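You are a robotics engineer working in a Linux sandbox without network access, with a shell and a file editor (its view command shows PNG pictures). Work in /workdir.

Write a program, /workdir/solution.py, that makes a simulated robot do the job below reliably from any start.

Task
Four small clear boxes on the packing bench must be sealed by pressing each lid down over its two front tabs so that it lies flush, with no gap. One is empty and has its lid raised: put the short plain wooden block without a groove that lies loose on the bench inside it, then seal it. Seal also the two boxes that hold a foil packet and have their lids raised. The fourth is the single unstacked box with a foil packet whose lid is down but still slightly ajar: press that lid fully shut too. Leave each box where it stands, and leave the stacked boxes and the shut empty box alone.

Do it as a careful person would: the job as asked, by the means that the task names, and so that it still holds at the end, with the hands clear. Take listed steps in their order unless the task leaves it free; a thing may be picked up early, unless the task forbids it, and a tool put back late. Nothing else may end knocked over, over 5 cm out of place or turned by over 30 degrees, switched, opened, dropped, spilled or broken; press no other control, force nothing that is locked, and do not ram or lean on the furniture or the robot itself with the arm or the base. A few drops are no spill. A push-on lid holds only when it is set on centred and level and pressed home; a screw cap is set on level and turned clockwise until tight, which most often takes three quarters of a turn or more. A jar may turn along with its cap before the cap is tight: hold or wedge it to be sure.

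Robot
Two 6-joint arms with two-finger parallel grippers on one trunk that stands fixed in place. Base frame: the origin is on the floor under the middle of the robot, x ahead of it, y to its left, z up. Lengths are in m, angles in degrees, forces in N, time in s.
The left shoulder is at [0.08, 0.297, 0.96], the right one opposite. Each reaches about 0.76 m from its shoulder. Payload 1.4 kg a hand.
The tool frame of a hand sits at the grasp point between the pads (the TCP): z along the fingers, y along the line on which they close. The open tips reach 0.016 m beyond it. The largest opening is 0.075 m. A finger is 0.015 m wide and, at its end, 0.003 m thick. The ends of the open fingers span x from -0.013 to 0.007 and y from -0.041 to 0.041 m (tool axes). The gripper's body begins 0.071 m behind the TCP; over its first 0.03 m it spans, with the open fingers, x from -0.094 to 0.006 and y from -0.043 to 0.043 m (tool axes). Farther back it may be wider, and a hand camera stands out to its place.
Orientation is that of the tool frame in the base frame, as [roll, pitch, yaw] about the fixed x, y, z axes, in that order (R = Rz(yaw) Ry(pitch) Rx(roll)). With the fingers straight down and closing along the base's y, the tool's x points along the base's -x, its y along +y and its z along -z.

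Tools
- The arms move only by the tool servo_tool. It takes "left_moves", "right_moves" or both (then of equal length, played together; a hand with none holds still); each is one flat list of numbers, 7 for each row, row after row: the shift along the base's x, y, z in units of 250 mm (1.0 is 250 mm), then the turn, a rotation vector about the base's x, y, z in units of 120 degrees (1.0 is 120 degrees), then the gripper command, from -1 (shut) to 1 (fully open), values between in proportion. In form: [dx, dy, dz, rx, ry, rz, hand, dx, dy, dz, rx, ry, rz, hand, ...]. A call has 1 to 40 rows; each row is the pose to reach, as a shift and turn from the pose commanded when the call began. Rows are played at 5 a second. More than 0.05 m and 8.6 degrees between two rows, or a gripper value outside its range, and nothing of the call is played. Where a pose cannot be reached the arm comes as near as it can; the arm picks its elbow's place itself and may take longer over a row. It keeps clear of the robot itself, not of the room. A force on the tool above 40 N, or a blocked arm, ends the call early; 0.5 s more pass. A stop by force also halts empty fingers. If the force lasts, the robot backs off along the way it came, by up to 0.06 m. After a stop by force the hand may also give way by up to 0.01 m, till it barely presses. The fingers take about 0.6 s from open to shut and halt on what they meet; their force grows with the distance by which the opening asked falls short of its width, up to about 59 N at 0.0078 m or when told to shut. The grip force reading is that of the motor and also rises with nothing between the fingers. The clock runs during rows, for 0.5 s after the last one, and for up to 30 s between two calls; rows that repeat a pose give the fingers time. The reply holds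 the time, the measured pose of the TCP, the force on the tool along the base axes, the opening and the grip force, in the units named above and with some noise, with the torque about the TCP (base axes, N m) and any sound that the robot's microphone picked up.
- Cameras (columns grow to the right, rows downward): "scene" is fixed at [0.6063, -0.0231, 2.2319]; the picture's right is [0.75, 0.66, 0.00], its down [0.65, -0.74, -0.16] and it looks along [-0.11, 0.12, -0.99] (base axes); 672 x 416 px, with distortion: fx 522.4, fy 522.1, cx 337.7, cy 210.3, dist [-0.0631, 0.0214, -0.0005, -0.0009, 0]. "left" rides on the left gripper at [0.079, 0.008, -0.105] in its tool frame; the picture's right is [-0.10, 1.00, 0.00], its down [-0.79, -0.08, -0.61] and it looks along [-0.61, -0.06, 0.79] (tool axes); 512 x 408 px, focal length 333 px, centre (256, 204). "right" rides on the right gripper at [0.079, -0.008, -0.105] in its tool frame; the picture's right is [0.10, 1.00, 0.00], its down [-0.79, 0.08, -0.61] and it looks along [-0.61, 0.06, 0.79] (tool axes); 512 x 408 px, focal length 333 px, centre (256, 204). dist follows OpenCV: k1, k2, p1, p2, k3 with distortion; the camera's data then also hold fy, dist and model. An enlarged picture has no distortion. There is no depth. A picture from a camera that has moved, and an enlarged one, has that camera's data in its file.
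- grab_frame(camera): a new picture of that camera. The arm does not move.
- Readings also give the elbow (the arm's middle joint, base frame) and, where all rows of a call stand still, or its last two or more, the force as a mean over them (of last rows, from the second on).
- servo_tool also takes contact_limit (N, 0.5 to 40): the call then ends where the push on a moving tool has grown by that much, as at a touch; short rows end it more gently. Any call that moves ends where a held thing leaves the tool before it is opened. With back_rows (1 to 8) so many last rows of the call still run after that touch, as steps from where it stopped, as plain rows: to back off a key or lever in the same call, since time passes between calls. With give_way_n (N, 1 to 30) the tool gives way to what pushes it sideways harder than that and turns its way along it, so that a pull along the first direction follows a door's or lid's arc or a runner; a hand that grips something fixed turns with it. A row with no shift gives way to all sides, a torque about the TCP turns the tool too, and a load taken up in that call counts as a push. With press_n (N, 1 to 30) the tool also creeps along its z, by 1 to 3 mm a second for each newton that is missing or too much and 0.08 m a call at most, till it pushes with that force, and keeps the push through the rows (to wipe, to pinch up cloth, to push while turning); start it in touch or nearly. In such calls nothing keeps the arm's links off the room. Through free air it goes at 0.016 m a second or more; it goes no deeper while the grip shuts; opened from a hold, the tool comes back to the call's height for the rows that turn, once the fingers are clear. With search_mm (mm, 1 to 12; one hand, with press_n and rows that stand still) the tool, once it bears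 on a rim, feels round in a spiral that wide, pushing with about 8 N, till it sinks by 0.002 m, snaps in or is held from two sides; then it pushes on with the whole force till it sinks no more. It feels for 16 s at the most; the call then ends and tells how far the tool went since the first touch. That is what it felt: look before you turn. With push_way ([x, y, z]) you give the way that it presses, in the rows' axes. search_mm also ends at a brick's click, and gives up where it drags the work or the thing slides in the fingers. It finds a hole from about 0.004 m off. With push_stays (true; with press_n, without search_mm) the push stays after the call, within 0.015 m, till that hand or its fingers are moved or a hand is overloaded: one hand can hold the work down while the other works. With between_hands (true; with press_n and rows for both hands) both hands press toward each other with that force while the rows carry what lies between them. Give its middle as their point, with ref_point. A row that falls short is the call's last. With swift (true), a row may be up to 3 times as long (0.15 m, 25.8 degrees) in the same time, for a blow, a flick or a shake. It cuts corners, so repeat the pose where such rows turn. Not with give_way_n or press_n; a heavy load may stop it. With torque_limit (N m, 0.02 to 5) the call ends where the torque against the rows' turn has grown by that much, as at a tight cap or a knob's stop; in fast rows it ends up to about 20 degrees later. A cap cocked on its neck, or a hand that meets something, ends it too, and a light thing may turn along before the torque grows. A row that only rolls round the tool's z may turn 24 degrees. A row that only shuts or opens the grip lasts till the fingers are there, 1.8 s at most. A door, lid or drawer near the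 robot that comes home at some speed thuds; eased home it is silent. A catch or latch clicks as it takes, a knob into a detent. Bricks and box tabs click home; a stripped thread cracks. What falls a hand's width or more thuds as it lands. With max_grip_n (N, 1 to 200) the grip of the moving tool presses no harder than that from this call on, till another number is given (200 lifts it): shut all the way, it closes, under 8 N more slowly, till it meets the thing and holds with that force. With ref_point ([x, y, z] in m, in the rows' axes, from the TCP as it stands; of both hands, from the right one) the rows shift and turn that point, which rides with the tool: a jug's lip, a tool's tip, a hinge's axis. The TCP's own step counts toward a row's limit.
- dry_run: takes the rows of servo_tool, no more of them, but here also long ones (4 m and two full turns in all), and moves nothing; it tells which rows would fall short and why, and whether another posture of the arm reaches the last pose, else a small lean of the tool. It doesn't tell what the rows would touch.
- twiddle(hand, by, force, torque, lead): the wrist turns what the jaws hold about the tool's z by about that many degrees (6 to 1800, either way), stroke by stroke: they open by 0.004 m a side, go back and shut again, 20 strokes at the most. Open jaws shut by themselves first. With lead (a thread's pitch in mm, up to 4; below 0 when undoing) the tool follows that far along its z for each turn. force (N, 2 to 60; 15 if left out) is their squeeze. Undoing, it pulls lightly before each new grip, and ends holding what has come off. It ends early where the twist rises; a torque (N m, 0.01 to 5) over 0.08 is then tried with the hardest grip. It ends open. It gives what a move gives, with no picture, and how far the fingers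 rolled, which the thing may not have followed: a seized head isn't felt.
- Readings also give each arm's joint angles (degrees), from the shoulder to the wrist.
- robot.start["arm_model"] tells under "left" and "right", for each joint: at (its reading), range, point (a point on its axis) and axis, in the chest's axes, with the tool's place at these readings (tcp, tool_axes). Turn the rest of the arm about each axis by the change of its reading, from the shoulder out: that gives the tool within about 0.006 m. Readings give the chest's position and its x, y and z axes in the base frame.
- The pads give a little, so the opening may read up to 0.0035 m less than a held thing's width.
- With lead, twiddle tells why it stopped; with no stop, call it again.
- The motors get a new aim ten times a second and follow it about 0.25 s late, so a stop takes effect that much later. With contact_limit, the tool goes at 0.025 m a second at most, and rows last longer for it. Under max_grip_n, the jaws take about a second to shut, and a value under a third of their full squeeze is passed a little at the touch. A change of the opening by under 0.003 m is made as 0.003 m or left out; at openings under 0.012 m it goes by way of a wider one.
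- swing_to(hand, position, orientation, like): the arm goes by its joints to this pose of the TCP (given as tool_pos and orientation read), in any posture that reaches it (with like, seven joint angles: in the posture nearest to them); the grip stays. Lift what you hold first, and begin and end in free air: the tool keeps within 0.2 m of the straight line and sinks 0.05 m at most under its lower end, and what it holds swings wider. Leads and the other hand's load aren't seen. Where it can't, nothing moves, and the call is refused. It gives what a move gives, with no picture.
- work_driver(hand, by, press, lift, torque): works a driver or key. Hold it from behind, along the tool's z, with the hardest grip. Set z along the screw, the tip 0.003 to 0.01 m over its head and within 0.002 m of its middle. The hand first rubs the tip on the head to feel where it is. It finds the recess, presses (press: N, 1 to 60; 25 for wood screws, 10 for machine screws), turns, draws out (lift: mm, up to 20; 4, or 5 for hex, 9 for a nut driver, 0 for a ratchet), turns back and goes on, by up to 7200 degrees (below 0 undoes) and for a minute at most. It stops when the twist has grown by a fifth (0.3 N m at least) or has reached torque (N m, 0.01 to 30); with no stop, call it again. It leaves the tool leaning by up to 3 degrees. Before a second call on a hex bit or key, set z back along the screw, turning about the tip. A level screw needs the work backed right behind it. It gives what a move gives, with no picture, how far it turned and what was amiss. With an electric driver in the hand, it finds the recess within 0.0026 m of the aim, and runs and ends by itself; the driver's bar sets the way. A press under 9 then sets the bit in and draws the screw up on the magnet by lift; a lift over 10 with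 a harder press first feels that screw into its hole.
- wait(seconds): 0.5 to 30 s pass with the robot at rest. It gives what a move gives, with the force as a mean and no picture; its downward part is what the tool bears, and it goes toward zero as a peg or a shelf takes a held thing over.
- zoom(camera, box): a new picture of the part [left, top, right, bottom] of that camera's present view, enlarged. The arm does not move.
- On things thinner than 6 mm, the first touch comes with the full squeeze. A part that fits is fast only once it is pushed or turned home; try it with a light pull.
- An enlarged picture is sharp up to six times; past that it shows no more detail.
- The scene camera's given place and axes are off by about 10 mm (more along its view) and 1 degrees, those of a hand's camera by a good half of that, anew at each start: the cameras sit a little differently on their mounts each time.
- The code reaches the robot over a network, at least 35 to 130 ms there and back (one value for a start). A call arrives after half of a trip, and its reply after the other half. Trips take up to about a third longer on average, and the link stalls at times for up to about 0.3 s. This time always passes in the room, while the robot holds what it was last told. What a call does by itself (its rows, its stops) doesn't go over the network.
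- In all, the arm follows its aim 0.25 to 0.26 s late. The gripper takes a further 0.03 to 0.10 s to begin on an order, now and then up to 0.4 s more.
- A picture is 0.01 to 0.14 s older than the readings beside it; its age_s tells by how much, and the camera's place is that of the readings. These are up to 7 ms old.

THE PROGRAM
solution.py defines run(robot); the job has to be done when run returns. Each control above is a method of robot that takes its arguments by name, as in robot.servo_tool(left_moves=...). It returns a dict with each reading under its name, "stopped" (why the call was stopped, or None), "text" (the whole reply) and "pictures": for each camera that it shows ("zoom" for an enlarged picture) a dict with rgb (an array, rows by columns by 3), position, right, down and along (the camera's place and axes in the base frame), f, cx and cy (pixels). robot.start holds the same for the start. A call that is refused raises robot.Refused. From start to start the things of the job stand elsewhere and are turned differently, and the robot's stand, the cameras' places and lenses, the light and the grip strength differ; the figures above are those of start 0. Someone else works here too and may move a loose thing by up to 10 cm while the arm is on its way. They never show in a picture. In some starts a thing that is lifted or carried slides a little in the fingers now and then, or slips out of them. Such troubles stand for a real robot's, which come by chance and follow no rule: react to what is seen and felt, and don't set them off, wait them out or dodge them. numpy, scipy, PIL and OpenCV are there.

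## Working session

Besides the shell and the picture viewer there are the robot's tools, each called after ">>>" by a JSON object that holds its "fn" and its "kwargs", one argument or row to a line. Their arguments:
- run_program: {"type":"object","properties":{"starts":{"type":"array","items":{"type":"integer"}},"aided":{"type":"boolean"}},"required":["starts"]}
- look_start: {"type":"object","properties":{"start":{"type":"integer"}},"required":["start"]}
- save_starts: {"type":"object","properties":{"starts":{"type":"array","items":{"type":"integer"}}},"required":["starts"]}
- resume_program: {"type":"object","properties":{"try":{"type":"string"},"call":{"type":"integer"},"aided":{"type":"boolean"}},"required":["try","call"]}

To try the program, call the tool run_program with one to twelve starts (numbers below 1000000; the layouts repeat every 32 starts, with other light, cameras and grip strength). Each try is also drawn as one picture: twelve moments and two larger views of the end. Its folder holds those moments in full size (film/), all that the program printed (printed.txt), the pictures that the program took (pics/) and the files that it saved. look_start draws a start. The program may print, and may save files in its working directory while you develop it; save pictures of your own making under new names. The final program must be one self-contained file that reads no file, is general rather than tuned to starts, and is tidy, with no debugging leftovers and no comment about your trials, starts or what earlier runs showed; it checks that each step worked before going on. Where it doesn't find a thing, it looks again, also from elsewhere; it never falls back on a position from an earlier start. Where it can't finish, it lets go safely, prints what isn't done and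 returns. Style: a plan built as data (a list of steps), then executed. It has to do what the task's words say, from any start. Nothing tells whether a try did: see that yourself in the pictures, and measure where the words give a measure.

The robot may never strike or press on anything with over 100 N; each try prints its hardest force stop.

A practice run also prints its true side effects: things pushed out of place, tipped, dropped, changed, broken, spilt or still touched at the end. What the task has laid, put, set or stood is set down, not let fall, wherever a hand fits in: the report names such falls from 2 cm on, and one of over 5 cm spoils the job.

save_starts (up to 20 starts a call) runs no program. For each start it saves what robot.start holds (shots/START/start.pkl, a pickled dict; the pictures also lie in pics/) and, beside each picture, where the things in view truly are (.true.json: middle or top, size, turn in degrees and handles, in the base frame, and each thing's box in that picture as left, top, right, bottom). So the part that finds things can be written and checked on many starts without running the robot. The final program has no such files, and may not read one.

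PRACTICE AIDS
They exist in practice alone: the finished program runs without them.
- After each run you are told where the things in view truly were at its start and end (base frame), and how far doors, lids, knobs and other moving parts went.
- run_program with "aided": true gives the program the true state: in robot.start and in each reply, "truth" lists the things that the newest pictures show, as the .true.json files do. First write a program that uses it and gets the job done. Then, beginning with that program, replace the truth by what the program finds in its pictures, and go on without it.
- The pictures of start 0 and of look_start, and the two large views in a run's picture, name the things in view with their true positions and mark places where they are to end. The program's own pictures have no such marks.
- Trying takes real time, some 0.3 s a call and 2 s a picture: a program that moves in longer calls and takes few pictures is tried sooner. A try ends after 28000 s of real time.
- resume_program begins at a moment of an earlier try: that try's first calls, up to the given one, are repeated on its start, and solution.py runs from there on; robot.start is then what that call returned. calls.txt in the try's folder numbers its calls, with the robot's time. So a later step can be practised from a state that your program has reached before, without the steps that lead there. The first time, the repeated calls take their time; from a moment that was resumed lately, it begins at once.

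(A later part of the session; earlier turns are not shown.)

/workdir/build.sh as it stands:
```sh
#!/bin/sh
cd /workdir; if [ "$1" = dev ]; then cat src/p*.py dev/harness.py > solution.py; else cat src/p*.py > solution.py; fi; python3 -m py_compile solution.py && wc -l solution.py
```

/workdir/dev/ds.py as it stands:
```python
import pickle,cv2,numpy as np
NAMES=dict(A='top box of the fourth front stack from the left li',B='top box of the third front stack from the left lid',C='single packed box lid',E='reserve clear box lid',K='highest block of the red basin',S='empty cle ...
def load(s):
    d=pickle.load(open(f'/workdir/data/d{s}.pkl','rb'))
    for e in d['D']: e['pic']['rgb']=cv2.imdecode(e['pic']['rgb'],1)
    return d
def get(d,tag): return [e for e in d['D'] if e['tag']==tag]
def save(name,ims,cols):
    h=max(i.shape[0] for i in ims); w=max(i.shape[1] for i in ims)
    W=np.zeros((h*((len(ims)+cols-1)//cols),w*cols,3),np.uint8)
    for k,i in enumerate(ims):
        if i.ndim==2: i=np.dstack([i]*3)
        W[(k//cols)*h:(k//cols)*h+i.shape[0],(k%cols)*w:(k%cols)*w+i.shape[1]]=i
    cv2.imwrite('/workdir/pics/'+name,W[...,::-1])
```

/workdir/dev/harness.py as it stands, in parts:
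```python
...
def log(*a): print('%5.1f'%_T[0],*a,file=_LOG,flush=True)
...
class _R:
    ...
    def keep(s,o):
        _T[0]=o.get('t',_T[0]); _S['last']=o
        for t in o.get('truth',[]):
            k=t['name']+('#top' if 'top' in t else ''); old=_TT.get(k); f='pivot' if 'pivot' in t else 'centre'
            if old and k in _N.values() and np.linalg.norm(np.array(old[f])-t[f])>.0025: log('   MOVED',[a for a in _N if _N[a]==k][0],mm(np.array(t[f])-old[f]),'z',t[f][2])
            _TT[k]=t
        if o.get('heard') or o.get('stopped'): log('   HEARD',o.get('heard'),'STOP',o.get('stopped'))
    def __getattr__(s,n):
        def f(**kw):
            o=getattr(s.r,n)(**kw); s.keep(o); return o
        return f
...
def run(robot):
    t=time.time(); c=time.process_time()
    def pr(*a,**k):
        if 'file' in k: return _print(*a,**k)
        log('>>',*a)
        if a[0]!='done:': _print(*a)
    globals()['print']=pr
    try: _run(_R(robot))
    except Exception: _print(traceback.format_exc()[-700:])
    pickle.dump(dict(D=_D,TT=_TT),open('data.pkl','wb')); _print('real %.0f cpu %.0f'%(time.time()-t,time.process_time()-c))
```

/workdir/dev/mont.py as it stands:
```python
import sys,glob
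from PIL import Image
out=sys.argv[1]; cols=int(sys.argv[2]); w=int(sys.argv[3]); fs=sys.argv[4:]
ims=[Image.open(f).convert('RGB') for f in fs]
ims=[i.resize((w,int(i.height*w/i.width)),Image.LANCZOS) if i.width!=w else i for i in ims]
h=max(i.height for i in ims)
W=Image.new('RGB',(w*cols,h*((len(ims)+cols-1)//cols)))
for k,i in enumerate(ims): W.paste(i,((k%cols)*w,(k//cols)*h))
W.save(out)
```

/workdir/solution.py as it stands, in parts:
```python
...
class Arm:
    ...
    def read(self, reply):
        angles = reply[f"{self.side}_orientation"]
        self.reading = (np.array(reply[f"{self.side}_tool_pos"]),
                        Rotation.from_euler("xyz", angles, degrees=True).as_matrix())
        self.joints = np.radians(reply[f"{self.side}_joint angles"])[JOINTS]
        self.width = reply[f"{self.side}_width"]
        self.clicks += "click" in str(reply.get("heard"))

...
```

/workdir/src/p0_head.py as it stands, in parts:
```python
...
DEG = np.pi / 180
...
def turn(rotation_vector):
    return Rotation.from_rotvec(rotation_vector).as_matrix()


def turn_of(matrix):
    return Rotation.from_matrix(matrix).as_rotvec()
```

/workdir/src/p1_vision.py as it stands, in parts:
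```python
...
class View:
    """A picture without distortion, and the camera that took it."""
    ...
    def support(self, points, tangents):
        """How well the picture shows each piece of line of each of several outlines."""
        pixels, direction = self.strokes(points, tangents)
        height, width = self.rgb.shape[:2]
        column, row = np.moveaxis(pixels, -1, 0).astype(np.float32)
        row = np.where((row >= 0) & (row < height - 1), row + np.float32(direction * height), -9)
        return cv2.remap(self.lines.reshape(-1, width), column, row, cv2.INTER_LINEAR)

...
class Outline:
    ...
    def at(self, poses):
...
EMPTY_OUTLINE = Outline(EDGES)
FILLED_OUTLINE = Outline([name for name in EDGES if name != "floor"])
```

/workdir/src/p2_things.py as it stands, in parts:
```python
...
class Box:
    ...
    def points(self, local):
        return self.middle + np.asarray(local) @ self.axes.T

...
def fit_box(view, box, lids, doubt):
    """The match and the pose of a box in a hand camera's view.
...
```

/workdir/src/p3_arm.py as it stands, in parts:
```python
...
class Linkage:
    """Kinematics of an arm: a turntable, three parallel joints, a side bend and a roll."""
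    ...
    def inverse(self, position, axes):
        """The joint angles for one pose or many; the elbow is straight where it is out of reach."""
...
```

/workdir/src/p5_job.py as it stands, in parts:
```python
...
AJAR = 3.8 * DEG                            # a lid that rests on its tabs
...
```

```bash
cd /workdir && cp runs/012_start4/data.pkl data/r012_4.pkl && cp runs/012_start22/data.pkl data/r012_22.pkl; python3 - <<'E'
import pickle
d=pickle.load(open('shots/4/start.pkl','rb')); print(d['text']); print(d.keys())
E
python3 - <<'E'
s=open('/workdir/dev/harness.py').read()
s=s.replace("""            o=getattr(s.r,n)(**kw); s.keep(o); return o""","""            t0=time.time(); o=getattr(s.r,n)(**kw); s.keep(o)
            _C.append((n,kw,{k:v for k,v in o.items() if k not in('pictures','truth')},time.time()-t0))
            ex=[l for l in o.get('text','').split('\\n') if l.strip() and not l.startswith(('t:','left_','right_','chest','heard'))]
            if ex and n=='servo_tool': log('   TEXT',' | '.join(ex)[:400])
            if _STOP and o.get('t',0)>_STOP: raise KeyboardInterrupt
            return o""")
s=s.replace("_TT={};","_STOP=0; _C=[]; _TT={};").replace("dict(D=_D,TT=_TT)","dict(D=_D,TT=_TT,C=_C)").replace("except Exception:","except BaseException:")
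open('/workdir/dev/harness.py','w').write(s)
E
./build.sh dev; sed -i 's/^_STOP=0/_STOP=116/' solution.py; sed -n 28,42p runs/012_start4/calls.txt
```

```text
t: 0.0
left_tool_pos: [0.2861, 0.1701, 1.0023]
left_orientation: [-179.6, 0.0, 179.9]
left_force: [-0.1, 1.1, -0.3]
left_ft_torque: [0.0, -0.03, -0.03]
left_width: 0.075
left_grip_force: 0.1
left_joint angles: [25.5, 6.0, 0.0, 93.2, 80.6, 89.6, 25.4]
left_elbow: [0.1032, 0.2792, 1.2229]
right_tool_pos: [0.287, -0.4246, 0.9996]
right_orientation: [-179.4, -0.4, -180.0]
right_force: [-0.5, -0.9, -0.5]
right_ft_torque: [-0.01, 0.0, 0.0]
right_width: 0.075
right_grip_force: 0.0
right_joint angles: [-24.3, 5.8, 0.0, 94.1, 80.1, 90.7, -24.3]
right_elbow: [0.103, -0.319, 1.2229]
chest position: [-0.0001, -0.0, 0.96]
chest axes: [[1.0, 0.0003, 0.0], [-0.0003, 1.0, 0.0], [0.0, 0.0, 1.0]]
dict_keys(['stopped', 'text', 't', 'left_tool_pos', 'left_orientation', 'left_force', 'left_ft_torque', 'left_width', 'left_grip_force', 'left_joint angles', 'left_elbow', 'right_tool_pos', 'right_orientation', 'right_force', 'right_ft_torque', 'right_width', 'right_grip_force', 'right_joint angles', 'right_elbow', 'chest position', 'chest axes', 'pictures', 'arm_model'])
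1152 solution.py
28 49.5 s servo_tool
29 51.9 s servo_tool
30 53.3 s servo_tool
31 55.5 s servo_tool
32 55.6 s grab_frame
33 58.9 s servo_tool
34 59.0 s grab_frame
35 64.4 s servo_tool
36 65.6 s servo_tool
37 67.3 s servo_tool
38 68.7 s servo_tool
39 73.4 s servo_tool
40 76.2 s servo_tool
41 78.4 s servo_tool
42 78.4 s grab_frame
```

>>> {"fn": "run_program", "kwargs": {
  "starts": [4],
  "aided": true
}}

```text
start 4: the program ran to its end; ended at 120 s after 65 calls; force stops 0; side effects: none; picture: runs/013_start4/film.png
truly, at the start (base frame, m): highest block of the red basin middle [0.433, -0.137, 0.771], turned -166.0 degrees; reserve clear box top [0.596, -0.099, 0.763], turned -52.0 degrees; reserve clear box lid middle [0.639, -0.066, 0.841], turned to 85.0 degrees (shut 0.0, open 175.0); top box of the fourth front stack from the left li middle [0.354, 0.27, 0.841], turned to 80.0 degrees (shut 0.0, open 175.0); top box of the third front stack from the left lid middle [0.475, 0.085, 0.841], turned to 80.0 degrees (shut 0.0, open 175.0); single packed box lid middle [0.759, 0.358, 0.801], turned to 3.8 degrees (shut 0.0, open 175.0); boxed foil packet middle [0.318, 0.242, 0.775], turned -52.0 degrees; top box of the fourth front stack from the left middle [0.314, 0.238, 0.773], turned -52.0 degrees; boxed foil packet middle [0.434, 0.053, 0.775], turned -52.0 degrees; top box of the third front stack from the left middle [0.435, 0.053, 0.773], turned -52.0 degrees; long foil scrap middle [0.327, 0.357, 0.761], its own corners [[0.3, 0.37, 0.76], [0.337, 0.329, 0.76], [0.354, 0.345, 0.76], [0.317, 0.385, 0.76]], 100% lying open; empty clear box lid middle [0.42, 0.411, 0.794], turned to 0.0 degrees (shut 0.0, open 175.0); teal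 flowered mat middle [0.51, 0.308, 0.762], its own corners [[0.39, 0.31, 0.762], [0.47, 0.197, 0.762], [0.626, 0.306, 0.762], [0.547, 0.419, 0.762]], 100% lying open; empty clear box middle [0.419, 0.411, 0.774], turned -143.0 degrees; used foil sheet middle [0.246, 0.488, 0.777], its own corners [[0.171, 0.493, 0.771], [0.259, 0.409, 0.763], [0.313, 0.479, 0.785], [0.24, 0.569, 0.79]], 100% lying open; blue flowered mat middle [0.602, 0.189, 0.762], its own corners [[0.483, 0.196, 0.762], [0.567, 0.078, 0.762], [0.718, 0.183, 0.762], [0.635, 0.301, 0.762]], 100% lying open
truly, at the end (base frame, m): highest block of the red basin middle [0.603, -0.09, 0.775], turned 128.0 degrees; reserve clear box top [0.596, -0.099, 0.763], turned -52.0 degrees; reserve clear box lid middle [0.595, -0.1, 0.794], turned to -0.0 degrees (shut 0.0, open 175.0); top box of the fourth front stack from the left li middle [0.354, 0.27, 0.841], turned to 80.0 degrees (shut 0.0, open 175.0); top box of the third front stack from the left lid middle [0.436, 0.054, 0.797], turned to 3.8 degrees (shut 0.0, open 175.0); single packed box lid middle [0.759, 0.358, 0.801], turned to 3.8 degrees (shut 0.0, open 175.0); boxed foil packet middle [0.434, 0.053, 0.775], turned -52.0 degrees; top box of the third front stack from the left middle [0.435, 0.053, 0.773], turned -52.0 degrees; loose foil packet middle [0.637, 0.052, 0.771], turned 37.0 degrees; boxed foil packet middle [0.318, 0.242, 0.775], turned -52.0 degrees; top box of the fourth front stack from the left middle [0.314, 0.238, 0.773], turned -52.0 degrees; reserve clear box middle [0.594, -0.101, 0.773], turned -52.0 degrees; blue flowered mat middle [0.602, 0.189, 0.762], its own corners [[0.483, 0.196, 0.762], [0.567, 0.078, 0.762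], [0.718, 0.183, 0.762], [0.635, 0.301, 0.762]], 100% lying open; square foil scrap middle [0.657, -0.016, 0.763], its own corners [[0.655, 0.006, 0.76], [0.635, -0.021, 0.76], [0.658, -0.038, 0.764], [0.678, -0.011, 0.765]], 100% lying open; teal flowered mat middle [0.51, 0.308, 0.762], its own corners [[0.39, 0.31, 0.762], [0.47, 0.197, 0.762], [0.626, 0.306, 0.762], [0.547, 0.419, 0.762]], 100% lying open; used foil sheet middle [0.172, 0.538, 0.761], its own corners [[0.215, 0.627, 0.776], [0.084, 0.499, 0.737], [0.129, 0.449, 0.747], [0.26, 0.578, 0.788]], 100% lying open
truly, parts that move: reserve clear box lid turns from 0 (shut) to 175 (open) degrees: 85 at the start, -0 to 85 on the way, -0 at the end; top box of the fourth front stack from the left li turns from 0 (shut) to 175 (open) degrees: 80 at the start, 80 to 80 on the way, 80 at the end; top box of the third front stack from the left lid turns from 0 (shut) to 175 (open) degrees: 80 at the start, 3.8 to 80 on the way, 3.8 at the end; single packed box lid turns from 0 (shut) to 175 (open) degrees: 3.8 at the start, 3.8 to 3.8 on the way, 3.8 at the end; empty clear box lid turns from 0 (shut) to 175 (open) degrees: 0 at the start, 0 to 0 on the way, 0 at the end; large clear box lid turns from 0 (shut) to 175 (open) degrees: -0 at the start, -0 to -0 on the way, -0 at the end; large clear box lid turns from 0 (shut) to 175 (open) degrees: -0 at the start, -0 to -0 on the way, -0 at the end; large clear box lid turns from 0 (shut) to 175 (open) degrees: -0 at the start, -0 to -0 on the way, -0 at the end
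1, in glide
    self.follow([self.solve(*pose) for start, end in zip(corners, poses)
    ~~~~~~~~~~~^^^^^^^^^^^^^^^^^^^^^^^^^^^^^^^^^^^^^^^^^^^^^^^^^^^^^^^^^
                 for pose in self.straight(start, end)], speed, opening)
                 ^^^^^^^^^^^^^^^^^^^^^^^^^^^^^^^^^^^^^^^^^^^^^^^^^^^^^^^
  File "solution.py", line 1122, in g
    o=f(*a,**k); after(o,*a,**k); return o
  File "solution.py", line 634, in follow
    reply = self.robot.servo_tool(**{f"{self.side}_moves": [float(value) for value in moves]})
  File "solution.py", line 1115, in f
    if _STOP and o.get('t',0)>_STOP: raise KeyboardInterrupt
                                     ^^^^^^^^^^^^^^^^^^^^^^^
KeyboardInterrupt

real 166 cpu 23
```

```bash
cd /workdir && grep TEXT runs/013_start4/log.txt; cat > dev/t_drift.py <<'E'
exec(open('/workdir/dev/lib.py').read())
import pickle
run_=sys.argv[1]; lay=int(run_.split('start')[1])%32
d=pickle.load(open(f'runs/{run_}/data.pkl','rb')); st=pickle.load(open(f'shots/{lay}/start.pkl','rb'))
P={s:(np.array(st[s+'_tool_pos']),Rotation.from_euler('xyz',st[s+'_orientation'],degrees=True).as_matrix()) for s in('left','right')}
t=0
for i,(n,kw,o,dt) in enumerate(d['C']):
    if n=='servo_tool':
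        s='left' if 'left_moves' in kw else 'right'; m=np.array(kw[s+'_moves']).reshape(-1,7)
        P[s]=(P[s][0]+m[-1,:3]*.25,turn(m[-1,3:6]*120*DEG)@P[s][1])
        R=Rotation.from_euler('xyz',o[s+'_orientation'],degrees=True).as_matrix()
        print(i+1,s,'rows',len(m),'dt %.1f'%(o['t']-t),'real %.1f'%dt,'grip %.1f'%m[-1,6],'tot %.0f mm %.0f deg'%(250*np.linalg.norm(m[-1,:3]),120*np.linalg.norm(m[-1,3:6])),'off',np.round((np.array(o[s+'_tool_pos'])-P[s][0])*1000),np.round(turn_of(R@P[s][1].T)/DEG,1),o[s+'_joint angles'])
    t=o.get('t',t)
E
python3 dev/t_drift.py 013_start4
```

```text
  5.0    TEXT left joints allow a turn about the tool's z of: [130.0, -120.0]
  8.4    TEXT right joints allow a turn about the tool's z of: [120.0, -130.0]
 21.8    TEXT right joints allow a turn about the tool's z of: [190.0, -40.0]
 27.7    TEXT right joints allow a turn about the tool's z of: [110.0, -130.0]
 31.0    TEXT right joints allow a turn about the tool's z of: [110.0, -130.0]
 32.4    TEXT right joints allow a turn about the tool's z of: [110.0, -130.0]
 33.6    TEXT right joints allow a turn about the tool's z of: [110.0, -130.0]
 34.8    TEXT right joints allow a turn about the tool's z of: [110.0, -130.0]
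 36.0    TEXT right joints allow a turn about the tool's z of: [110.0, -130.0]
 37.8    TEXT right joints allow a turn about the tool's z of: [110.0, -130.0]
 39.1    TEXT right joints allow a turn about the tool's z of: [110.0, -130.0]
 42.1    TEXT right joints allow a turn about the tool's z of: [50.0, -190.0]
 44.0    TEXT right joints allow a turn about the tool's z of: [40.0, -190.0]
 45.4    TEXT right joints allow a turn about the tool's z of: [40.0, -190.0]
 46.5    TEXT right joints allow a turn about the tool's z of: [40.0, -190.0]
 47.7    TEXT right joints allow a turn about the tool's z of: [40.0, -190.0]
 49.3    TEXT right joints allow a turn about the tool's z of: [40.0, -190.0]
 51.7    TEXT right joints allow a turn about the tool's z of: [50.0, -190.0]
 53.3    TEXT right joints allow a turn about the tool's z of: [50.0, -190.0]
 55.5    TEXT right joints allow a turn about the tool's z of: [30.0, -200.0]
 58.9    TEXT right joints allow a turn about the tool's z of: [40.0, -200.0]
 64.3    TEXT right joints allow a turn about the tool's z of: [40.0, 0.0]
 65.6    TEXT right joints allow a turn about the tool's z of: [40.0, 0.0]
 67.1    TEXT right joints allow a turn about the tool's z of: [40.0, 0.0]
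 68.5    TEXT right joints allow a turn about the tool's z of: [40.0, 0.0]
 73.5    TEXT right joints allow a turn about the tool's z of: [40.0, -190.0]
 76.2    TEXT right joints allow a turn about the tool's z of: [40.0, -190.0]
 78.4    TEXT right joints allow a turn about the tool's z of: [40.0, -200.0]
 82.1    TEXT right joints allow a turn about the tool's z of: [40.0, -200.0]
 85.9    TEXT right hand out of reach, approached as far as the arm can: row 9 (row 9: joint 4 at its end (1 is at the shoulder); short by 0.006 m and 4.0 degrees) | right joints allow a turn about the tool's z of: [10.0, 0.0]
 88.0    TEXT right joints allow a turn about the tool's z of: [10.0, 0.0]
 89.6    TEXT right joints allow a turn about the tool's z of: [10.0, 0.0]
 90.8    TEXT right joints allow a turn about the tool's z of: [10.0, -10.0]
 92.3    TEXT right joints allow a turn about the tool's z of: [10.0, -10.0]
 93.1    TEXT right joints allow a turn about the tool's z of: [10.0, -10.0]
 93.9    TEXT right joints allow a turn about the tool's z of: [10.0, -20.0]
 94.7    TEXT right joints allow a turn about the tool's z of: [10.0, -20.0]
 95.5    TEXT right joints allow a turn about the tool's z of: [10.0, -20.0]
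 96.2    TEXT right joints allow a turn about the tool's z of: [10.0, -20.0]
 97.1    TEXT right joints allow a turn about the tool's z of: [10.0, -20.0]
 98.3    TEXT right joints allow a turn about the tool's z of: [10.0, -10.0]
 99.9    TEXT right joints allow a turn about the tool's z of: [10.0, 0.0]
103.4    TEXT right joints allow a turn about the tool's z of: [10.0, 0.0]
106.3    TEXT right joints allow a turn about the tool's z of: [70.0, -170.0]
111.5    TEXT right joints allow a turn about the tool's z of: [30.0, 0.0]
112.5    TEXT right joints allow a turn about the tool's z of: [30.0, 0.0]
114.1    TEXT right joints allow a turn about the tool's z of: [20.0, 0.0]
115.6    TEXT right joints allow a turn about the tool's z of: [20.0, -10.0]
120.0    TEXT right joints allow a turn about the tool's z of: [30.0, -210.0]
1 left rows 22 dt 5.0 real 4.8 grip 1.0 tot 426 mm 87 deg off [ 1. -0. -3.] [-0.6  0.2  0.1] [-84.6, -12.6, 0.0, 97.8, 75.4, 90.2, 0.4]
2 right rows 14 dt 3.4 real 3.3 grip 1.0 tot 243 mm 87 deg off [ 1.  2. -1.] [0.2 0.1 0.7] [-84.7, -13.1, 0.0, 98.0, 75.4, 90.0, -0.4]
7 right rows 32 dt 13.4 real 11.0 grip 1.0 tot 613 mm 176 deg off [ 1. -0.  2.] [ 1.  -0.1 -0.3] [28.9, 41.5, 0.0, 56.7, 64.7, 107.9, -68.3]
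9 right rows 16 dt 5.9 real 4.7 grip 1.0 tot 148 mm 85 deg off [ 1.  1. -4.] [-0.5  0.1  0.5] [22.8, 29.0, 0.0, 74.9, 75.0, 89.0, 8.6]
11 right rows 8 dt 3.3 real 2.7 grip 1.0 tot 134 mm 0 deg off [ 0. -2.  4.] [-0.2 -0.5 -0.2] [23.3, 42.4, 0.0, 80.9, 54.9, 89.0, 9.3]
13 right rows 1 dt 1.4 real 1.2 grip 0.3 tot 13 mm 0 deg off [3. 0. 6.] [-0.2 -0.7 -0.4] [23.2, 43.7, 0.0, 81.1, 53.2, 89.0, 9.4]
14 right rows 3 dt 1.2 real 1.1 grip 0.3 tot 17 mm 1 deg off [ 2. -1.  6.] [-0.2 -0.7 -0.5] [23.2, 45.7, 0.0, 81.8, 51.2, 88.6, 9.2]
15 right rows 3 dt 1.2 real 1.5 grip 0.3 tot 15 mm 0 deg off [-2. -2.  4.] [-0.6  0.1 -0.7] [23.2, 48.4, 0.0, 81.0, 50.2, 88.6, 9.1]
16 right rows 3 dt 1.2 real 1.1 grip 0.3 tot 11 mm 1 deg off [-2. -2.  3.] [-0.3  0.  -0.2] [23.1, 49.9, 0.0, 80.1, 48.3, 88.3, 8.5]
18 right rows 4 dt 1.8 real 2.9 grip -1.0 tot 0 mm 0 deg off [-1. -1.  3.] [-0.2 -0.2 -0.2] [23.1, 49.9, 0.0, 80.1, 48.1, 88.3, 8.5]
20 right rows 3 dt 1.3 real 2.4 grip -1.0 tot 53 mm 0 deg off [-3. -1. -7.] [-0.4  0.6  0.1] [23.2, 45.9, 0.0, 77.0, 55.9, 88.3, 8.5]
21 right rows 12 dt 3.0 real 6.4 grip -1.0 tot 112 mm 72 deg off [-2.  1. -6.] [-0.8  0.8  0.3] [9.2, 41.4, 0.0, 92.0, 18.9, 76.4, 64.4]
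23 right rows 6 dt 1.9 real 3.6 grip -1.0 tot 75 mm 0 deg off [-1. -3.  4.] [ 0.4 -0.5  0.2] [12.9, 53.6, 0.0, 67.8, 28.3, 77.8, 68.3]
25 right rows 3 dt 1.4 real 2.5 grip -1.0 tot 14 mm 1 deg off [-2. -3.  4.] [ 0.1 -0.1  0. ] [13.3, 55.5, 0.0, 67.0, 28.1, 78.5, 68.8]
26 right rows 3 dt 1.1 real 2.1 grip -1.0 tot 16 mm 1 deg off [ 1. -2.  6.] [-0.  -0.4 -0.2] [13.4, 57.4, 0.0, 66.9, 25.7, 78.5, 68.8]
27 right rows 3 dt 1.2 real 2.4 grip -1.0 tot 14 mm 0 deg off [ 2. -1.  8.] [-0.1 -0.6 -0.3] [13.3, 58.3, 0.0, 68.1, 23.7, 78.2, 68.7]
28 right rows 4 dt 1.6 real 2.8 grip -0.0 tot 0 mm 0 deg off [ 6.  1. 11.] [ 0.6 -1.8 -0.3] [13.3, 58.3, 0.0, 68.2, 22.3, 77.9, 69.0]
29 right rows 9 dt 2.4 real 3.3 grip -0.0 tot 130 mm 1 deg off [ 1.  1. -6.] [-0.2  0.3 -0.3] [10.6, 37.4, 0.0, 81.4, 32.1, 77.1, 66.4]
30 right rows 5 dt 1.6 real 1.5 grip -0.0 tot 73 mm 0 deg off [ -1.   1. -12.] [-0.4  1.1 -0.3] [10.5, 35.2, 0.0, 69.1, 47.6, 77.1, 66.4]
31 right rows 8 dt 2.2 real 2.0 grip 1.0 tot 49 mm 36 deg off [-1.  1.  3.] [-0.6 -0.8  0.3] [-1.6, 40.7, 0.0, 65.4, 59.8, 52.6, 77.8]
33 right rows 3 dt 3.4 real 2.5 grip 1.0 tot 4 mm 1 deg off [-0.  1. -1.] [-0.8  0.1 -0. ] [-2.0, 40.6, 0.0, 65.8, 59.3, 52.6, 77.7]
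35 right rows 12 dt 5.4 real 4.6 grip -1.0 tot 158 mm 41 deg off [ 1. -1.  6.] [ 0.4 -0.6 -0.3] [18.6, 62.2, 0.0, 18.8, 61.3, 88.7, 76.3]
36 right rows 3 dt 1.3 real 1.6 grip -1.0 tot 41 mm 0 deg off [-2. -2.  4.] [ 0.2  0.2 -0.3] [18.7, 66.3, 0.0, 19.6, 57.3, 88.7, 76.4]
37 right rows 5 dt 1.5 real 1.5 grip -1.0 tot 30 mm 3 deg off [-1. -2.  1.] [ 0.1  0.2 -0.3] [18.7, 69.1, 0.0, 20.4, 56.2, 88.8, 75.9]
38 right rows 4 dt 1.4 real 1.5 grip -1.0 tot 29 mm 0 deg off [ 0. -2. -1.] [ 0.1  0.1 -0.3] [18.9, 71.1, 0.0, 23.2, 51.3, 88.8, 76.0]
39 right rows 22 dt 5.0 real 5.8 grip -1.0 tot 118 mm 3 deg off [-2.  0. -7.] [-0.4  1.2 -0.4] [14.2, 40.4, 0.0, 92.7, 11.2, 86.4, 72.5]
40 right rows 8 dt 2.7 real 2.5 grip -1.0 tot 137 mm 0 deg off [ -0.   0. -12.] [-0.4  1.2 -0.4] [14.1, 31.6, 0.0, 75.7, 37.0, 86.4, 72.4]
41 right rows 8 dt 2.2 real 2.0 grip 1.0 tot 70 mm 41 deg off [0. 0. 2.] [-0.7 -0.8  0. ] [-2.2, 39.7, 0.0, 66.7, 58.2, 52.2, 77.5]
43 right rows 3 dt 3.7 real 2.7 grip 1.0 tot 2 mm 0 deg off [-1. -1.  2.] [-0.5 -0.5  0. ] [-2.1, 39.9, 0.0, 66.5, 58.6, 52.2, 77.6]
45 right rows 11 dt 3.8 real 3.2 grip -1.0 tot 64 mm 37 deg off [16. -1. -5.] [ 4.7 -3.   1.4] [13.2, 56.1, 0.0, 30.2, 83.9, 83.9, 99.8]
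46 right rows 7 dt 2.1 real 1.9 grip -1.0 tot 110 mm 0 deg off [ 5. -5.  4.] [ 4.  -0.9  1.3] [13.3, 69.5, 0.0, 25.2, 77.7, 84.1, 99.8]
47 right rows 5 dt 1.6 real 1.7 grip -1.0 tot 31 mm 4 deg off [ 3. -6.  2.] [ 3.8 -0.8  1. ] [15.1, 69.5, 0.0, 31.3, 74.0, 86.9, 102.3]
48 right rows 3 dt 1.2 real 1.4 grip -1.0 tot 13 mm 0 deg off [ 5. -5.  8.] [ 4.1 -1.4  1. ] [15.2, 69.5, 0.0, 33.0, 71.8, 86.9, 102.4]
49 right rows 4 dt 1.5 real 2.6 grip -1.0 tot 21 mm 0 deg off [ 4. -6. 26.] [ 4.2 -1.4  1.1] [15.1, 68.5, 0.0, 35.8, 69.9, 86.8, 102.4]
50 right rows 1 dt 0.8 real 1.4 grip -1.0 tot 12 mm 3 deg off [ 9.  1. 25.] [ 4.8 -2.7  1. ] [13.7, 67.0, 0.0, 39.0, 67.7, 83.3, 100.3]
51 right rows 1 dt 0.8 real 1.7 grip -1.0 tot 10 mm 1 deg off [14.  2. 33.] [ 5.8 -3.9  0.8] [13.6, 66.9, 0.0, 39.6, 67.3, 83.2, 100.3]
52 right rows 1 dt 0.8 real 1.4 grip -1.0 tot 10 mm 1 deg off [18.  5. 41.] [ 6.4 -5.1  0.8] [13.5, 67.0, 0.0, 39.6, 67.3, 83.2, 100.2]
53 right rows 1 dt 0.8 real 1.4 grip -1.0 tot 10 mm 1 deg off [22.  8. 49.] [ 7.3 -6.1  0.8] [13.6, 67.0, 0.0, 39.8, 67.1, 83.1, 100.2]
54 right rows 1 dt 0.7 real 1.4 grip -1.0 tot 10 mm 1 deg off [27. 10. 56.] [ 8.2 -7.2  0.8] [13.5, 67.1, 0.0, 39.9, 67.0, 83.1, 100.2]
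55 right rows 1 dt 0.9 real 1.5 grip -1.0 tot 10 mm 1 deg off [31. 13. 62.] [ 8.9 -8.2  0.7] [13.6, 67.2, 0.0, 40.2, 66.7, 83.1, 100.2]
56 right rows 3 dt 1.2 real 2.1 grip -1.0 tot 67 mm 9 deg off [ 3. -3.  9.] [ 4.3 -0.9  1.1] [13.5, 66.8, 0.0, 40.2, 66.8, 82.7, 100.1]
57 right rows 5 dt 1.6 real 2.1 grip -1.0 tot 51 mm 2 deg off [ 3. -3. -3.] [ 3.9 -0.1  1.3] [13.5, 69.0, 0.0, 26.7, 77.5, 84.0, 100.0]
58 right rows 6 dt 3.5 real 3.1 grip -1.0 tot 92 mm 0 deg off [16. -0. -2.] [ 4.6 -3.   1.3] [13.4, 58.3, 0.0, 28.2, 83.8, 84.0, 100.0]
59 right rows 12 dt 2.9 real 2.8 grip 1.0 tot 192 mm 70 deg off [ 5. -7. -6.] [1.  3.6 1.4] [29.4, 47.0, 0.0, 46.8, 80.5, 68.8, 47.7]
61 right rows 10 dt 5.2 real 4.2 grip -1.0 tot 108 mm 33 deg off [ 3. -6. -6.] [2.6 2.  2.3] [36.5, 58.6, 0.0, 25.1, 74.7, 82.8, 85.1]
62 right rows 2 dt 1.0 real 0.9 grip -1.0 tot 30 mm 0 deg off [ 3. -6.  8.] [3.5 0.8 2.3] [36.5, 60.2, 0.0, 25.7, 71.0, 82.8, 85.1]
63 right rows 5 dt 1.6 real 1.8 grip -1.0 tot 31 mm 3 deg off [ 3. -6. -5.] [2.7 1.9 2.1] [38.4, 63.3, 0.0, 27.7, 69.4, 85.5, 87.6]
64 right rows 5 dt 1.5 real 1.6 grip -1.0 tot 29 mm 0 deg off [  1.  -7. -13.] [2.1 2.8 1.9] [38.5, 63.3, 0.0, 35.8, 62.4, 85.5, 87.8]
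65 right rows 19 dt 4.4 real 5.3 grip -1.0 tot 102 mm 3 deg off [ 1. -5. -6.] [1.8 2.3 1.7] [36.8, 37.4, 0.0, 92.2, 29.4, 83.6, 85.7]
```

```bash
cd /workdir && python3 - <<'E'
import pickle
d=pickle.load(open('shots/4/start.pkl','rb')); print(d['arm_model']['right']['range'],d['arm_model']['left']['range'])
E
cat > dev/t_d2.py <<'E'
exec(open('/workdir/dev/lib.py').read())
import pickle
run_=sys.argv[1]; lay=int(run_.split('start')[1])%32
d=pickle.load(open(f'runs/{run_}/data.pkl','rb')); st=pickle.load(open(f'shots/{lay}/start.pkl','rb'))
P={s:(np.array(st[s+'_tool_pos']),Rotation.from_euler('xyz',st[s+'_orientation'],degrees=True).as_matrix()) for s in('left','right')}
L={s:Linkage(st['arm_model'][s],st['chest position']) for s in P}
for i,(n,kw,o,dt) in enumerate(d['C']):
    if n=='servo_tool':
        s='left' if 'left_moves' in kw else 'right'; m=np.array(kw[s+'_moves']).reshape(-1,7)
        if str(i+1) in sys.argv[2:]:
            for r in m: print(L[s].inverse(P[s][0]+r[:3]*.25,turn(r[3:6]*120*DEG)@P[s][1])/DEG)
            print(o['text'])
        P[s]=(P[s][0]+m[-1,:3]*.25,turn(m[-1,3:6]*120*DEG)@P[s][1])
E
python3 dev/t_d2.py 013_start4 45 58
```

```text
[[-148.0, 173.0], [-88.0, 118.0], [0.0, 0.0], [2.0, 175.0], [-88.0, 88.0], [2.0, 178.0], [-118.0, 118.0]] [[-148.0, 173.0], [-88.0, 118.0], [0.0, 0.0], [2.0, 175.0], [-88.0, 88.0], [2.0, 178.0], [-118.0, 118.0]]
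[-0.408 42.982 60.265 63.028 55.351 80.184]
[ 1.321 45.451 54.55  67.145 58.988 82.66 ]
[ 3.049 48.08  48.538 71.398 62.625 85.136]
[ 4.776 50.709 42.525 75.651 66.262 87.611]
[ 6.504 53.837 35.496 80.422 69.9   90.087]
[ 8.232 56.97  28.458 85.197 73.537 92.562]
[ 9.959 60.508 20.599 90.387 77.174 95.037]
[11.687 63.534 13.79  95.04  80.811 97.513]
[ 15.142  62.947  13.79   97.368  88.086 102.463]
[ 15.142  62.947  13.79   97.368  88.086 102.463]
[ 15.142  62.947  13.79   97.368  88.086 102.463]
t: 85.9
left_tool_pos: [0.0822, 0.5387, 1.0566]
left_orientation: [179.9, 19.4, -94.9]
left_force: [0.9, 1.6, 1.6]
left_ft_torque: [-0.04, 0.01, 0.01]
left_width: 0.075
left_grip_force: 0.1
left_joint angles: [-84.6, -12.6, 0.0, 97.8, 75.4, 90.2, 0.4]
left_elbow: [0.0569, 0.263, 1.218]
right_tool_pos: [0.5591, -0.1199, 0.9532]
right_orientation: [171.3, -7.6, 94.6]
right_force: [-4.7, -1.1, -4.4]
right_ft_torque: [0.14, -0.41, 0.04]
right_width: 0.0
right_grip_force: 42.1
right_joint angles: [13.2, 56.1, 0.0, 30.2, 83.9, 83.9, 99.8]
right_elbow: [0.293, -0.2453, 1.1071]
right hand out of reach, approached as far as the arm can: row 9 (row 9: joint 4 at its end (1 is at the shoulder); short by 0.006 m and 4.0 degrees)
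right joints allow a turn about the tool's z of: [10.0, 0.0]
chest position: [-0.0001, -0.0, 0.96]
chest axes: [[1.0, 0.0, 0.0], [0.0, 1.0, 0.0], [0.0, 0.0, 1.0]]
[ 15.142  72.802  13.79   87.512  88.085 102.463]
[ 15.142  71.044  13.79   89.27   88.085 102.463]
[ 15.142  69.321  13.79   90.993  88.085 102.463]
[ 15.142  67.635  13.79   92.679  88.085 102.463]
[ 15.142  65.988  13.79   94.326  88.085 102.463]
[ 15.142  64.382  13.79   95.932  88.085 102.463]
t: 103.4
left_tool_pos: [0.0822, 0.5387, 1.0566]
left_orientation: [179.9, 19.4, -94.9]
left_force: [0.4, 1.8, 1.9]
left_ft_torque: [-0.05, -0.01, 0.05]
left_width: 0.075
left_grip_force: 0.1
left_joint angles: [-84.6, -12.6, 0.0, 97.8, 75.4, 90.2, 0.4]
left_elbow: [0.0569, 0.263, 1.218]
right_tool_pos: [0.5644, -0.118, 0.9441]
right_orientation: [171.3, -7.5, 94.5]
right_force: [9.0, 2.3, 0.4]
right_ft_torque: [0.12, -0.35, -0.01]
right_width: 0.0
right_grip_force: 41.7
right_joint angles: [13.4, 58.3, 0.0, 28.2, 83.8, 84.0, 100.0]
right_elbow: [0.2979, -0.2431, 1.099]
right joints allow a turn about the tool's z of: [10.0, 0.0]
chest position: [-0.0001, -0.0, 0.96]
chest axes: [[1.0, 0.0, 0.0], [0.0, 1.0, 0.0], [0.0, 0.0, 1.0]]
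```

```bash
cd /workdir && cp runs/013_start4/data.pkl data/r013_4.pkl; cat dev/ds.py dev/t_fit.py
```

```text
import pickle,cv2,numpy as np
NAMES=dict(A='top box of the fourth front stack from the left li',B='top box of the third front stack from the left lid',C='single packed box lid',E='reserve clear box lid',K='highest block of the red basin',S='empty clear box lid')
def load(s):
    d=pickle.load(open(f'/workdir/data/d{s}.pkl','rb'))
    for e in d['D']: e['pic']['rgb']=cv2.imdecode(e['pic']['rgb'],1)
    return d
def get(d,tag): return [e for e in d['D'] if e['tag']==tag]
def save(name,ims,cols):
    h=max(i.shape[0] for i in ims); w=max(i.shape[1] for i in ims)
    W=np.zeros((h*((len(ims)+cols-1)//cols),w*cols,3),np.uint8)
    for k,i in enumerate(ims):
        if i.ndim==2: i=np.dstack([i]*3)
        W[(k//cols)*h:(k//cols)*h+i.shape[0],(k%cols)*w:(k%cols)*w+i.shape[1]]=i
    cv2.imwrite('/workdir/pics/'+name,W[...,::-1])
import sys,time; sys.path.insert(0,'/workdir/dev')
from lib import *
class Stub:
    def __init__(s,n): s.start=pickle.load(open(f'/workdir/shots/{n%32}/start.pkl','rb'))
    def grab_frame(s,camera):
        a=s.e['arm']; return {camera+'_orientation':Rotation.from_matrix(a['R']).as_euler('xyz',degrees=True),camera+'_tool_pos':a['p'],camera+'_joint angles':a['q']/DEG,camera+'_width':a['w'],'pictures':{camera:s.e['pic']}}
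def mkarm(r,e):
    side=e['arm']['side']; a=Arm(r,side); a.camera=HandCamera(e['pic'],e['arm']['p'],e['arm']['R']); return a
NOISE=np.r_[.008,.008,.004,np.array([.7,.7,1])*DEG]
if __name__=='__main__':
  ims=[]
  for s in map(int,sys.argv[1:]):
    d=load(s); r=Stub(s); rng=np.random.default_rng(s); off=np.r_[rng.normal(size=2)*.012,0]; arms={}
    for e in d['D']:
        k=e['tag'][-1]
        if not e['tag'].startswith('look') or k=='K': continue
        r.e=e; x0=true_x(d,k); o=''
        for fresh in (1,0):
            arm=mkarm(r,e)
            if not fresh: arm=arms.setdefault(arm.side,arm)
            t=time.time(); v=arm.look(); b=Box(np.r_[x0[:2],.787]+off,x0[5],x0[6],foil=k!='E')
            sc,x=fit_box(v,b,[b.lid],arm.uncertainty(b.middle,NOISE))
            dis=x[:6]-np.r_[b.middle,0,0,b.yaw]; ex=arm.learn(x[:3],dis,NOISE)
            o+=' | %.2f %s %s lid %.0f'%(sc,np.round(dis[:3]*1000),np.round(dis[3:]/DEG,1),x[6]/DEG)+(' mount %s'%np.round(arm.camera.shift*1000,1) if fresh else ' dq %s'%np.round(arm.errors[:6]/DEG,1))
        print(s,k,'%.1fs'%(time.time()-t),o)
        if k=='C': ims.append(draw(v,x,sc=3)[:720,400:1150])
  save('m0.png',ims,3)
```

```bash
cd /workdir && cat > dev/t_lid.py <<'E'
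exec(open('/workdir/dev/lib.py').read())
import pickle
def loadr(f):
    d=pickle.load(open(f,'rb'))
    for e in d['D']: e['pic']['rgb']=cv2.imdecode(e['pic']['rgb'],1)
    return d
if __name__=='__main__':
  ims=[]
  for f in sys.argv[1:]:
    d=loadr(f); last=None
    for e in d['D']:
        if not e['tag'].startswith('look') or e['true'] is None: continue
        key=(e['tag'],round(e['true'][6]/DEG))
        if key==last: continue
        last=key
        v=View(e['pic']); b=Box(**e['box']); O=FILLED_OUTLINE if b.foil else EMPTY_OUTLINE
        o=''
        for lid in (82*DEG,AJAR):
            sc,x=fit_box(v,b,[lid],e['doubt'])
            sup=v.support(*O.at(x[None]))[0]; outer=O.on_lid&(O.points[:,0]<-.045)
            xs=np.tile(x,(31,1)); xs[:,6]=np.arange(70,101)*DEG; sc2=v.support(*O.at(xs))[:,outer].mean(1)
            o+=' | %.2f lid %5.1f body %.2f outer %.2f scan %.2f@%d'%(sc,x[6]/DEG,sup[~O.on_lid].mean(),sup[outer].mean(),sc2.max(),70+sc2.argmax())
        print(f[-10:],key,o); ims.append(v.rgb[:260,80:432])
  save('m0.png',ims,4)
E
python3 dev/t_lid.py data/r012_4.pkl data/r012_22.pkl
```

```text
r012_4.pkl ('lookE', 85)  | 0.35 lid  84.4 body 0.51 outer 0.18 scan 0.17@84 | 0.36 lid  -2.1 body 0.52 outer 0.28 scan 0.17@85
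r012_4.pkl ('lookE', 4)  | 0.12 lid  80.0 body 0.24 outer 0.00 scan 0.00@70 | 0.27 lid   1.7 body 0.22 outer 0.28 scan 0.00@70
r012_4.pkl ('lookB', 80)  | 0.34 lid  79.5 body 0.40 outer 0.20 scan 0.18@79 | 0.27 lid  -1.8 body 0.40 outer 0.25 scan 0.18@80
r012_4.pkl ('lookB', 4)  | 0.10 lid  84.4 body 0.20 outer 0.06 scan 0.06@84 | 0.25 lid   0.9 body 0.19 outer 0.19 scan 0.07@81
r012_4.pkl ('lookA', 80)  | 0.28 lid  80.9 body 0.31 outer 0.16 scan 0.16@81 | 0.26 lid  -2.5 body 0.32 outer 0.24 scan 0.14@81
r012_4.pkl ('lookA', 4)  | 0.11 lid  77.2 body 0.22 outer 0.10 scan 0.09@77 | 0.27 lid   2.8 body 0.16 outer 0.31 scan 0.09@75
r012_4.pkl ('lookC', 4)  | 0.15 lid  76.5 body 0.29 outer 0.12 scan 0.11@77 | 0.30 lid   3.8 body 0.15 outer 0.42 scan 0.09@91
012_22.pkl ('lookE', 85)  | 0.31 lid  84.2 body 0.45 outer 0.12 scan 0.11@84 | 0.33 lid  -2.0 body 0.46 outer 0.29 scan 0.11@84
012_22.pkl ('lookE', 143)  | 0.24 lid 115.7 body 0.38 outer 0.12 scan 0.06@98 | 0.30 lid  -2.4 body 0.40 outer 0.27 scan 0.07@99
012_22.pkl ('lookB', 80)  | 0.25 lid  78.2 body 0.28 outer 0.14 scan 0.13@78 | 0.21 lid  -2.4 body 0.30 outer 0.21 scan 0.09@78
012_22.pkl ('lookB', 4)  | 0.12 lid  86.7 body 0.21 outer 0.12 scan 0.12@86 | 0.21 lid   3.3 body 0.14 outer 0.27 scan 0.08@86
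012_22.pkl ('lookA', 80)  | 0.32 lid  79.2 body 0.34 outer 0.19 scan 0.19@79 | 0.27 lid  -1.1 body 0.39 outer 0.25 scan 0.17@79
012_22.pkl ('lookA', 4)  | 0.17 lid  75.6 body 0.33 outer 0.11 scan 0.08@76 | 0.34 lid   1.2 body 0.31 outer 0.34 scan 0.07@75
012_22.pkl ('lookC', 4)  | 0.16 lid  87.8 body 0.33 outer 0.11 scan 0.10@88 | 0.27 lid   3.7 body 0.19 outer 0.41 scan 0.10@70
```

View /workdir/pics/m0.png

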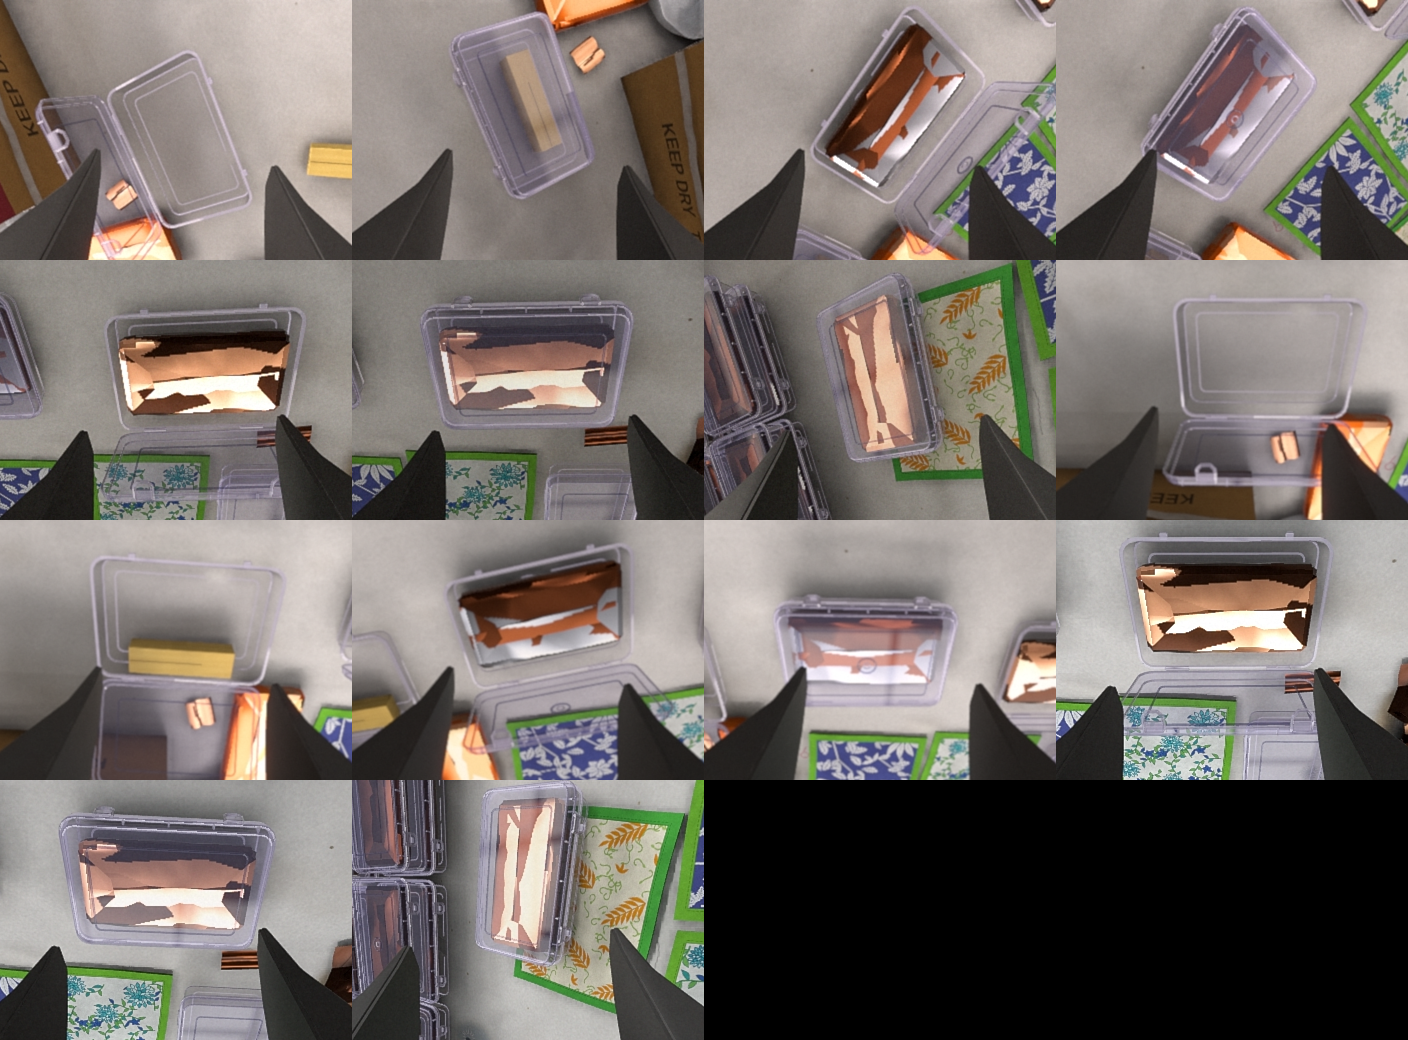

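```bash
cd /workdir && ls runs/012_start22/pics | grep png | head -30 | tr '\n' ' '; python3 dev/mont.py pics/m0.png 4 400 $(ls runs/012_start22/pics/*right.png | sed -n 3,8p) $(ls runs/012_start4/pics/*right.png | sed -n 6,7p)
```

```text
000_left.png 000_right.png 000_scene.png 005_zoom.png 006_zoom.png 007_zoom.png 008_zoom.png 009_zoom.png 010_zoom.png 011_zoom.png 012_zoom.png 015_right.png 017_right.png 020_right.png 026_right.png 028_right.png 032_right.png 035_right.png 045_right.png 047_right.png 050_right.png 072_right.png 102_right.png 131_right.png 159_right.png 169_right.png 171_right.png 184_right.png 197_right.png 220_left.png 
```

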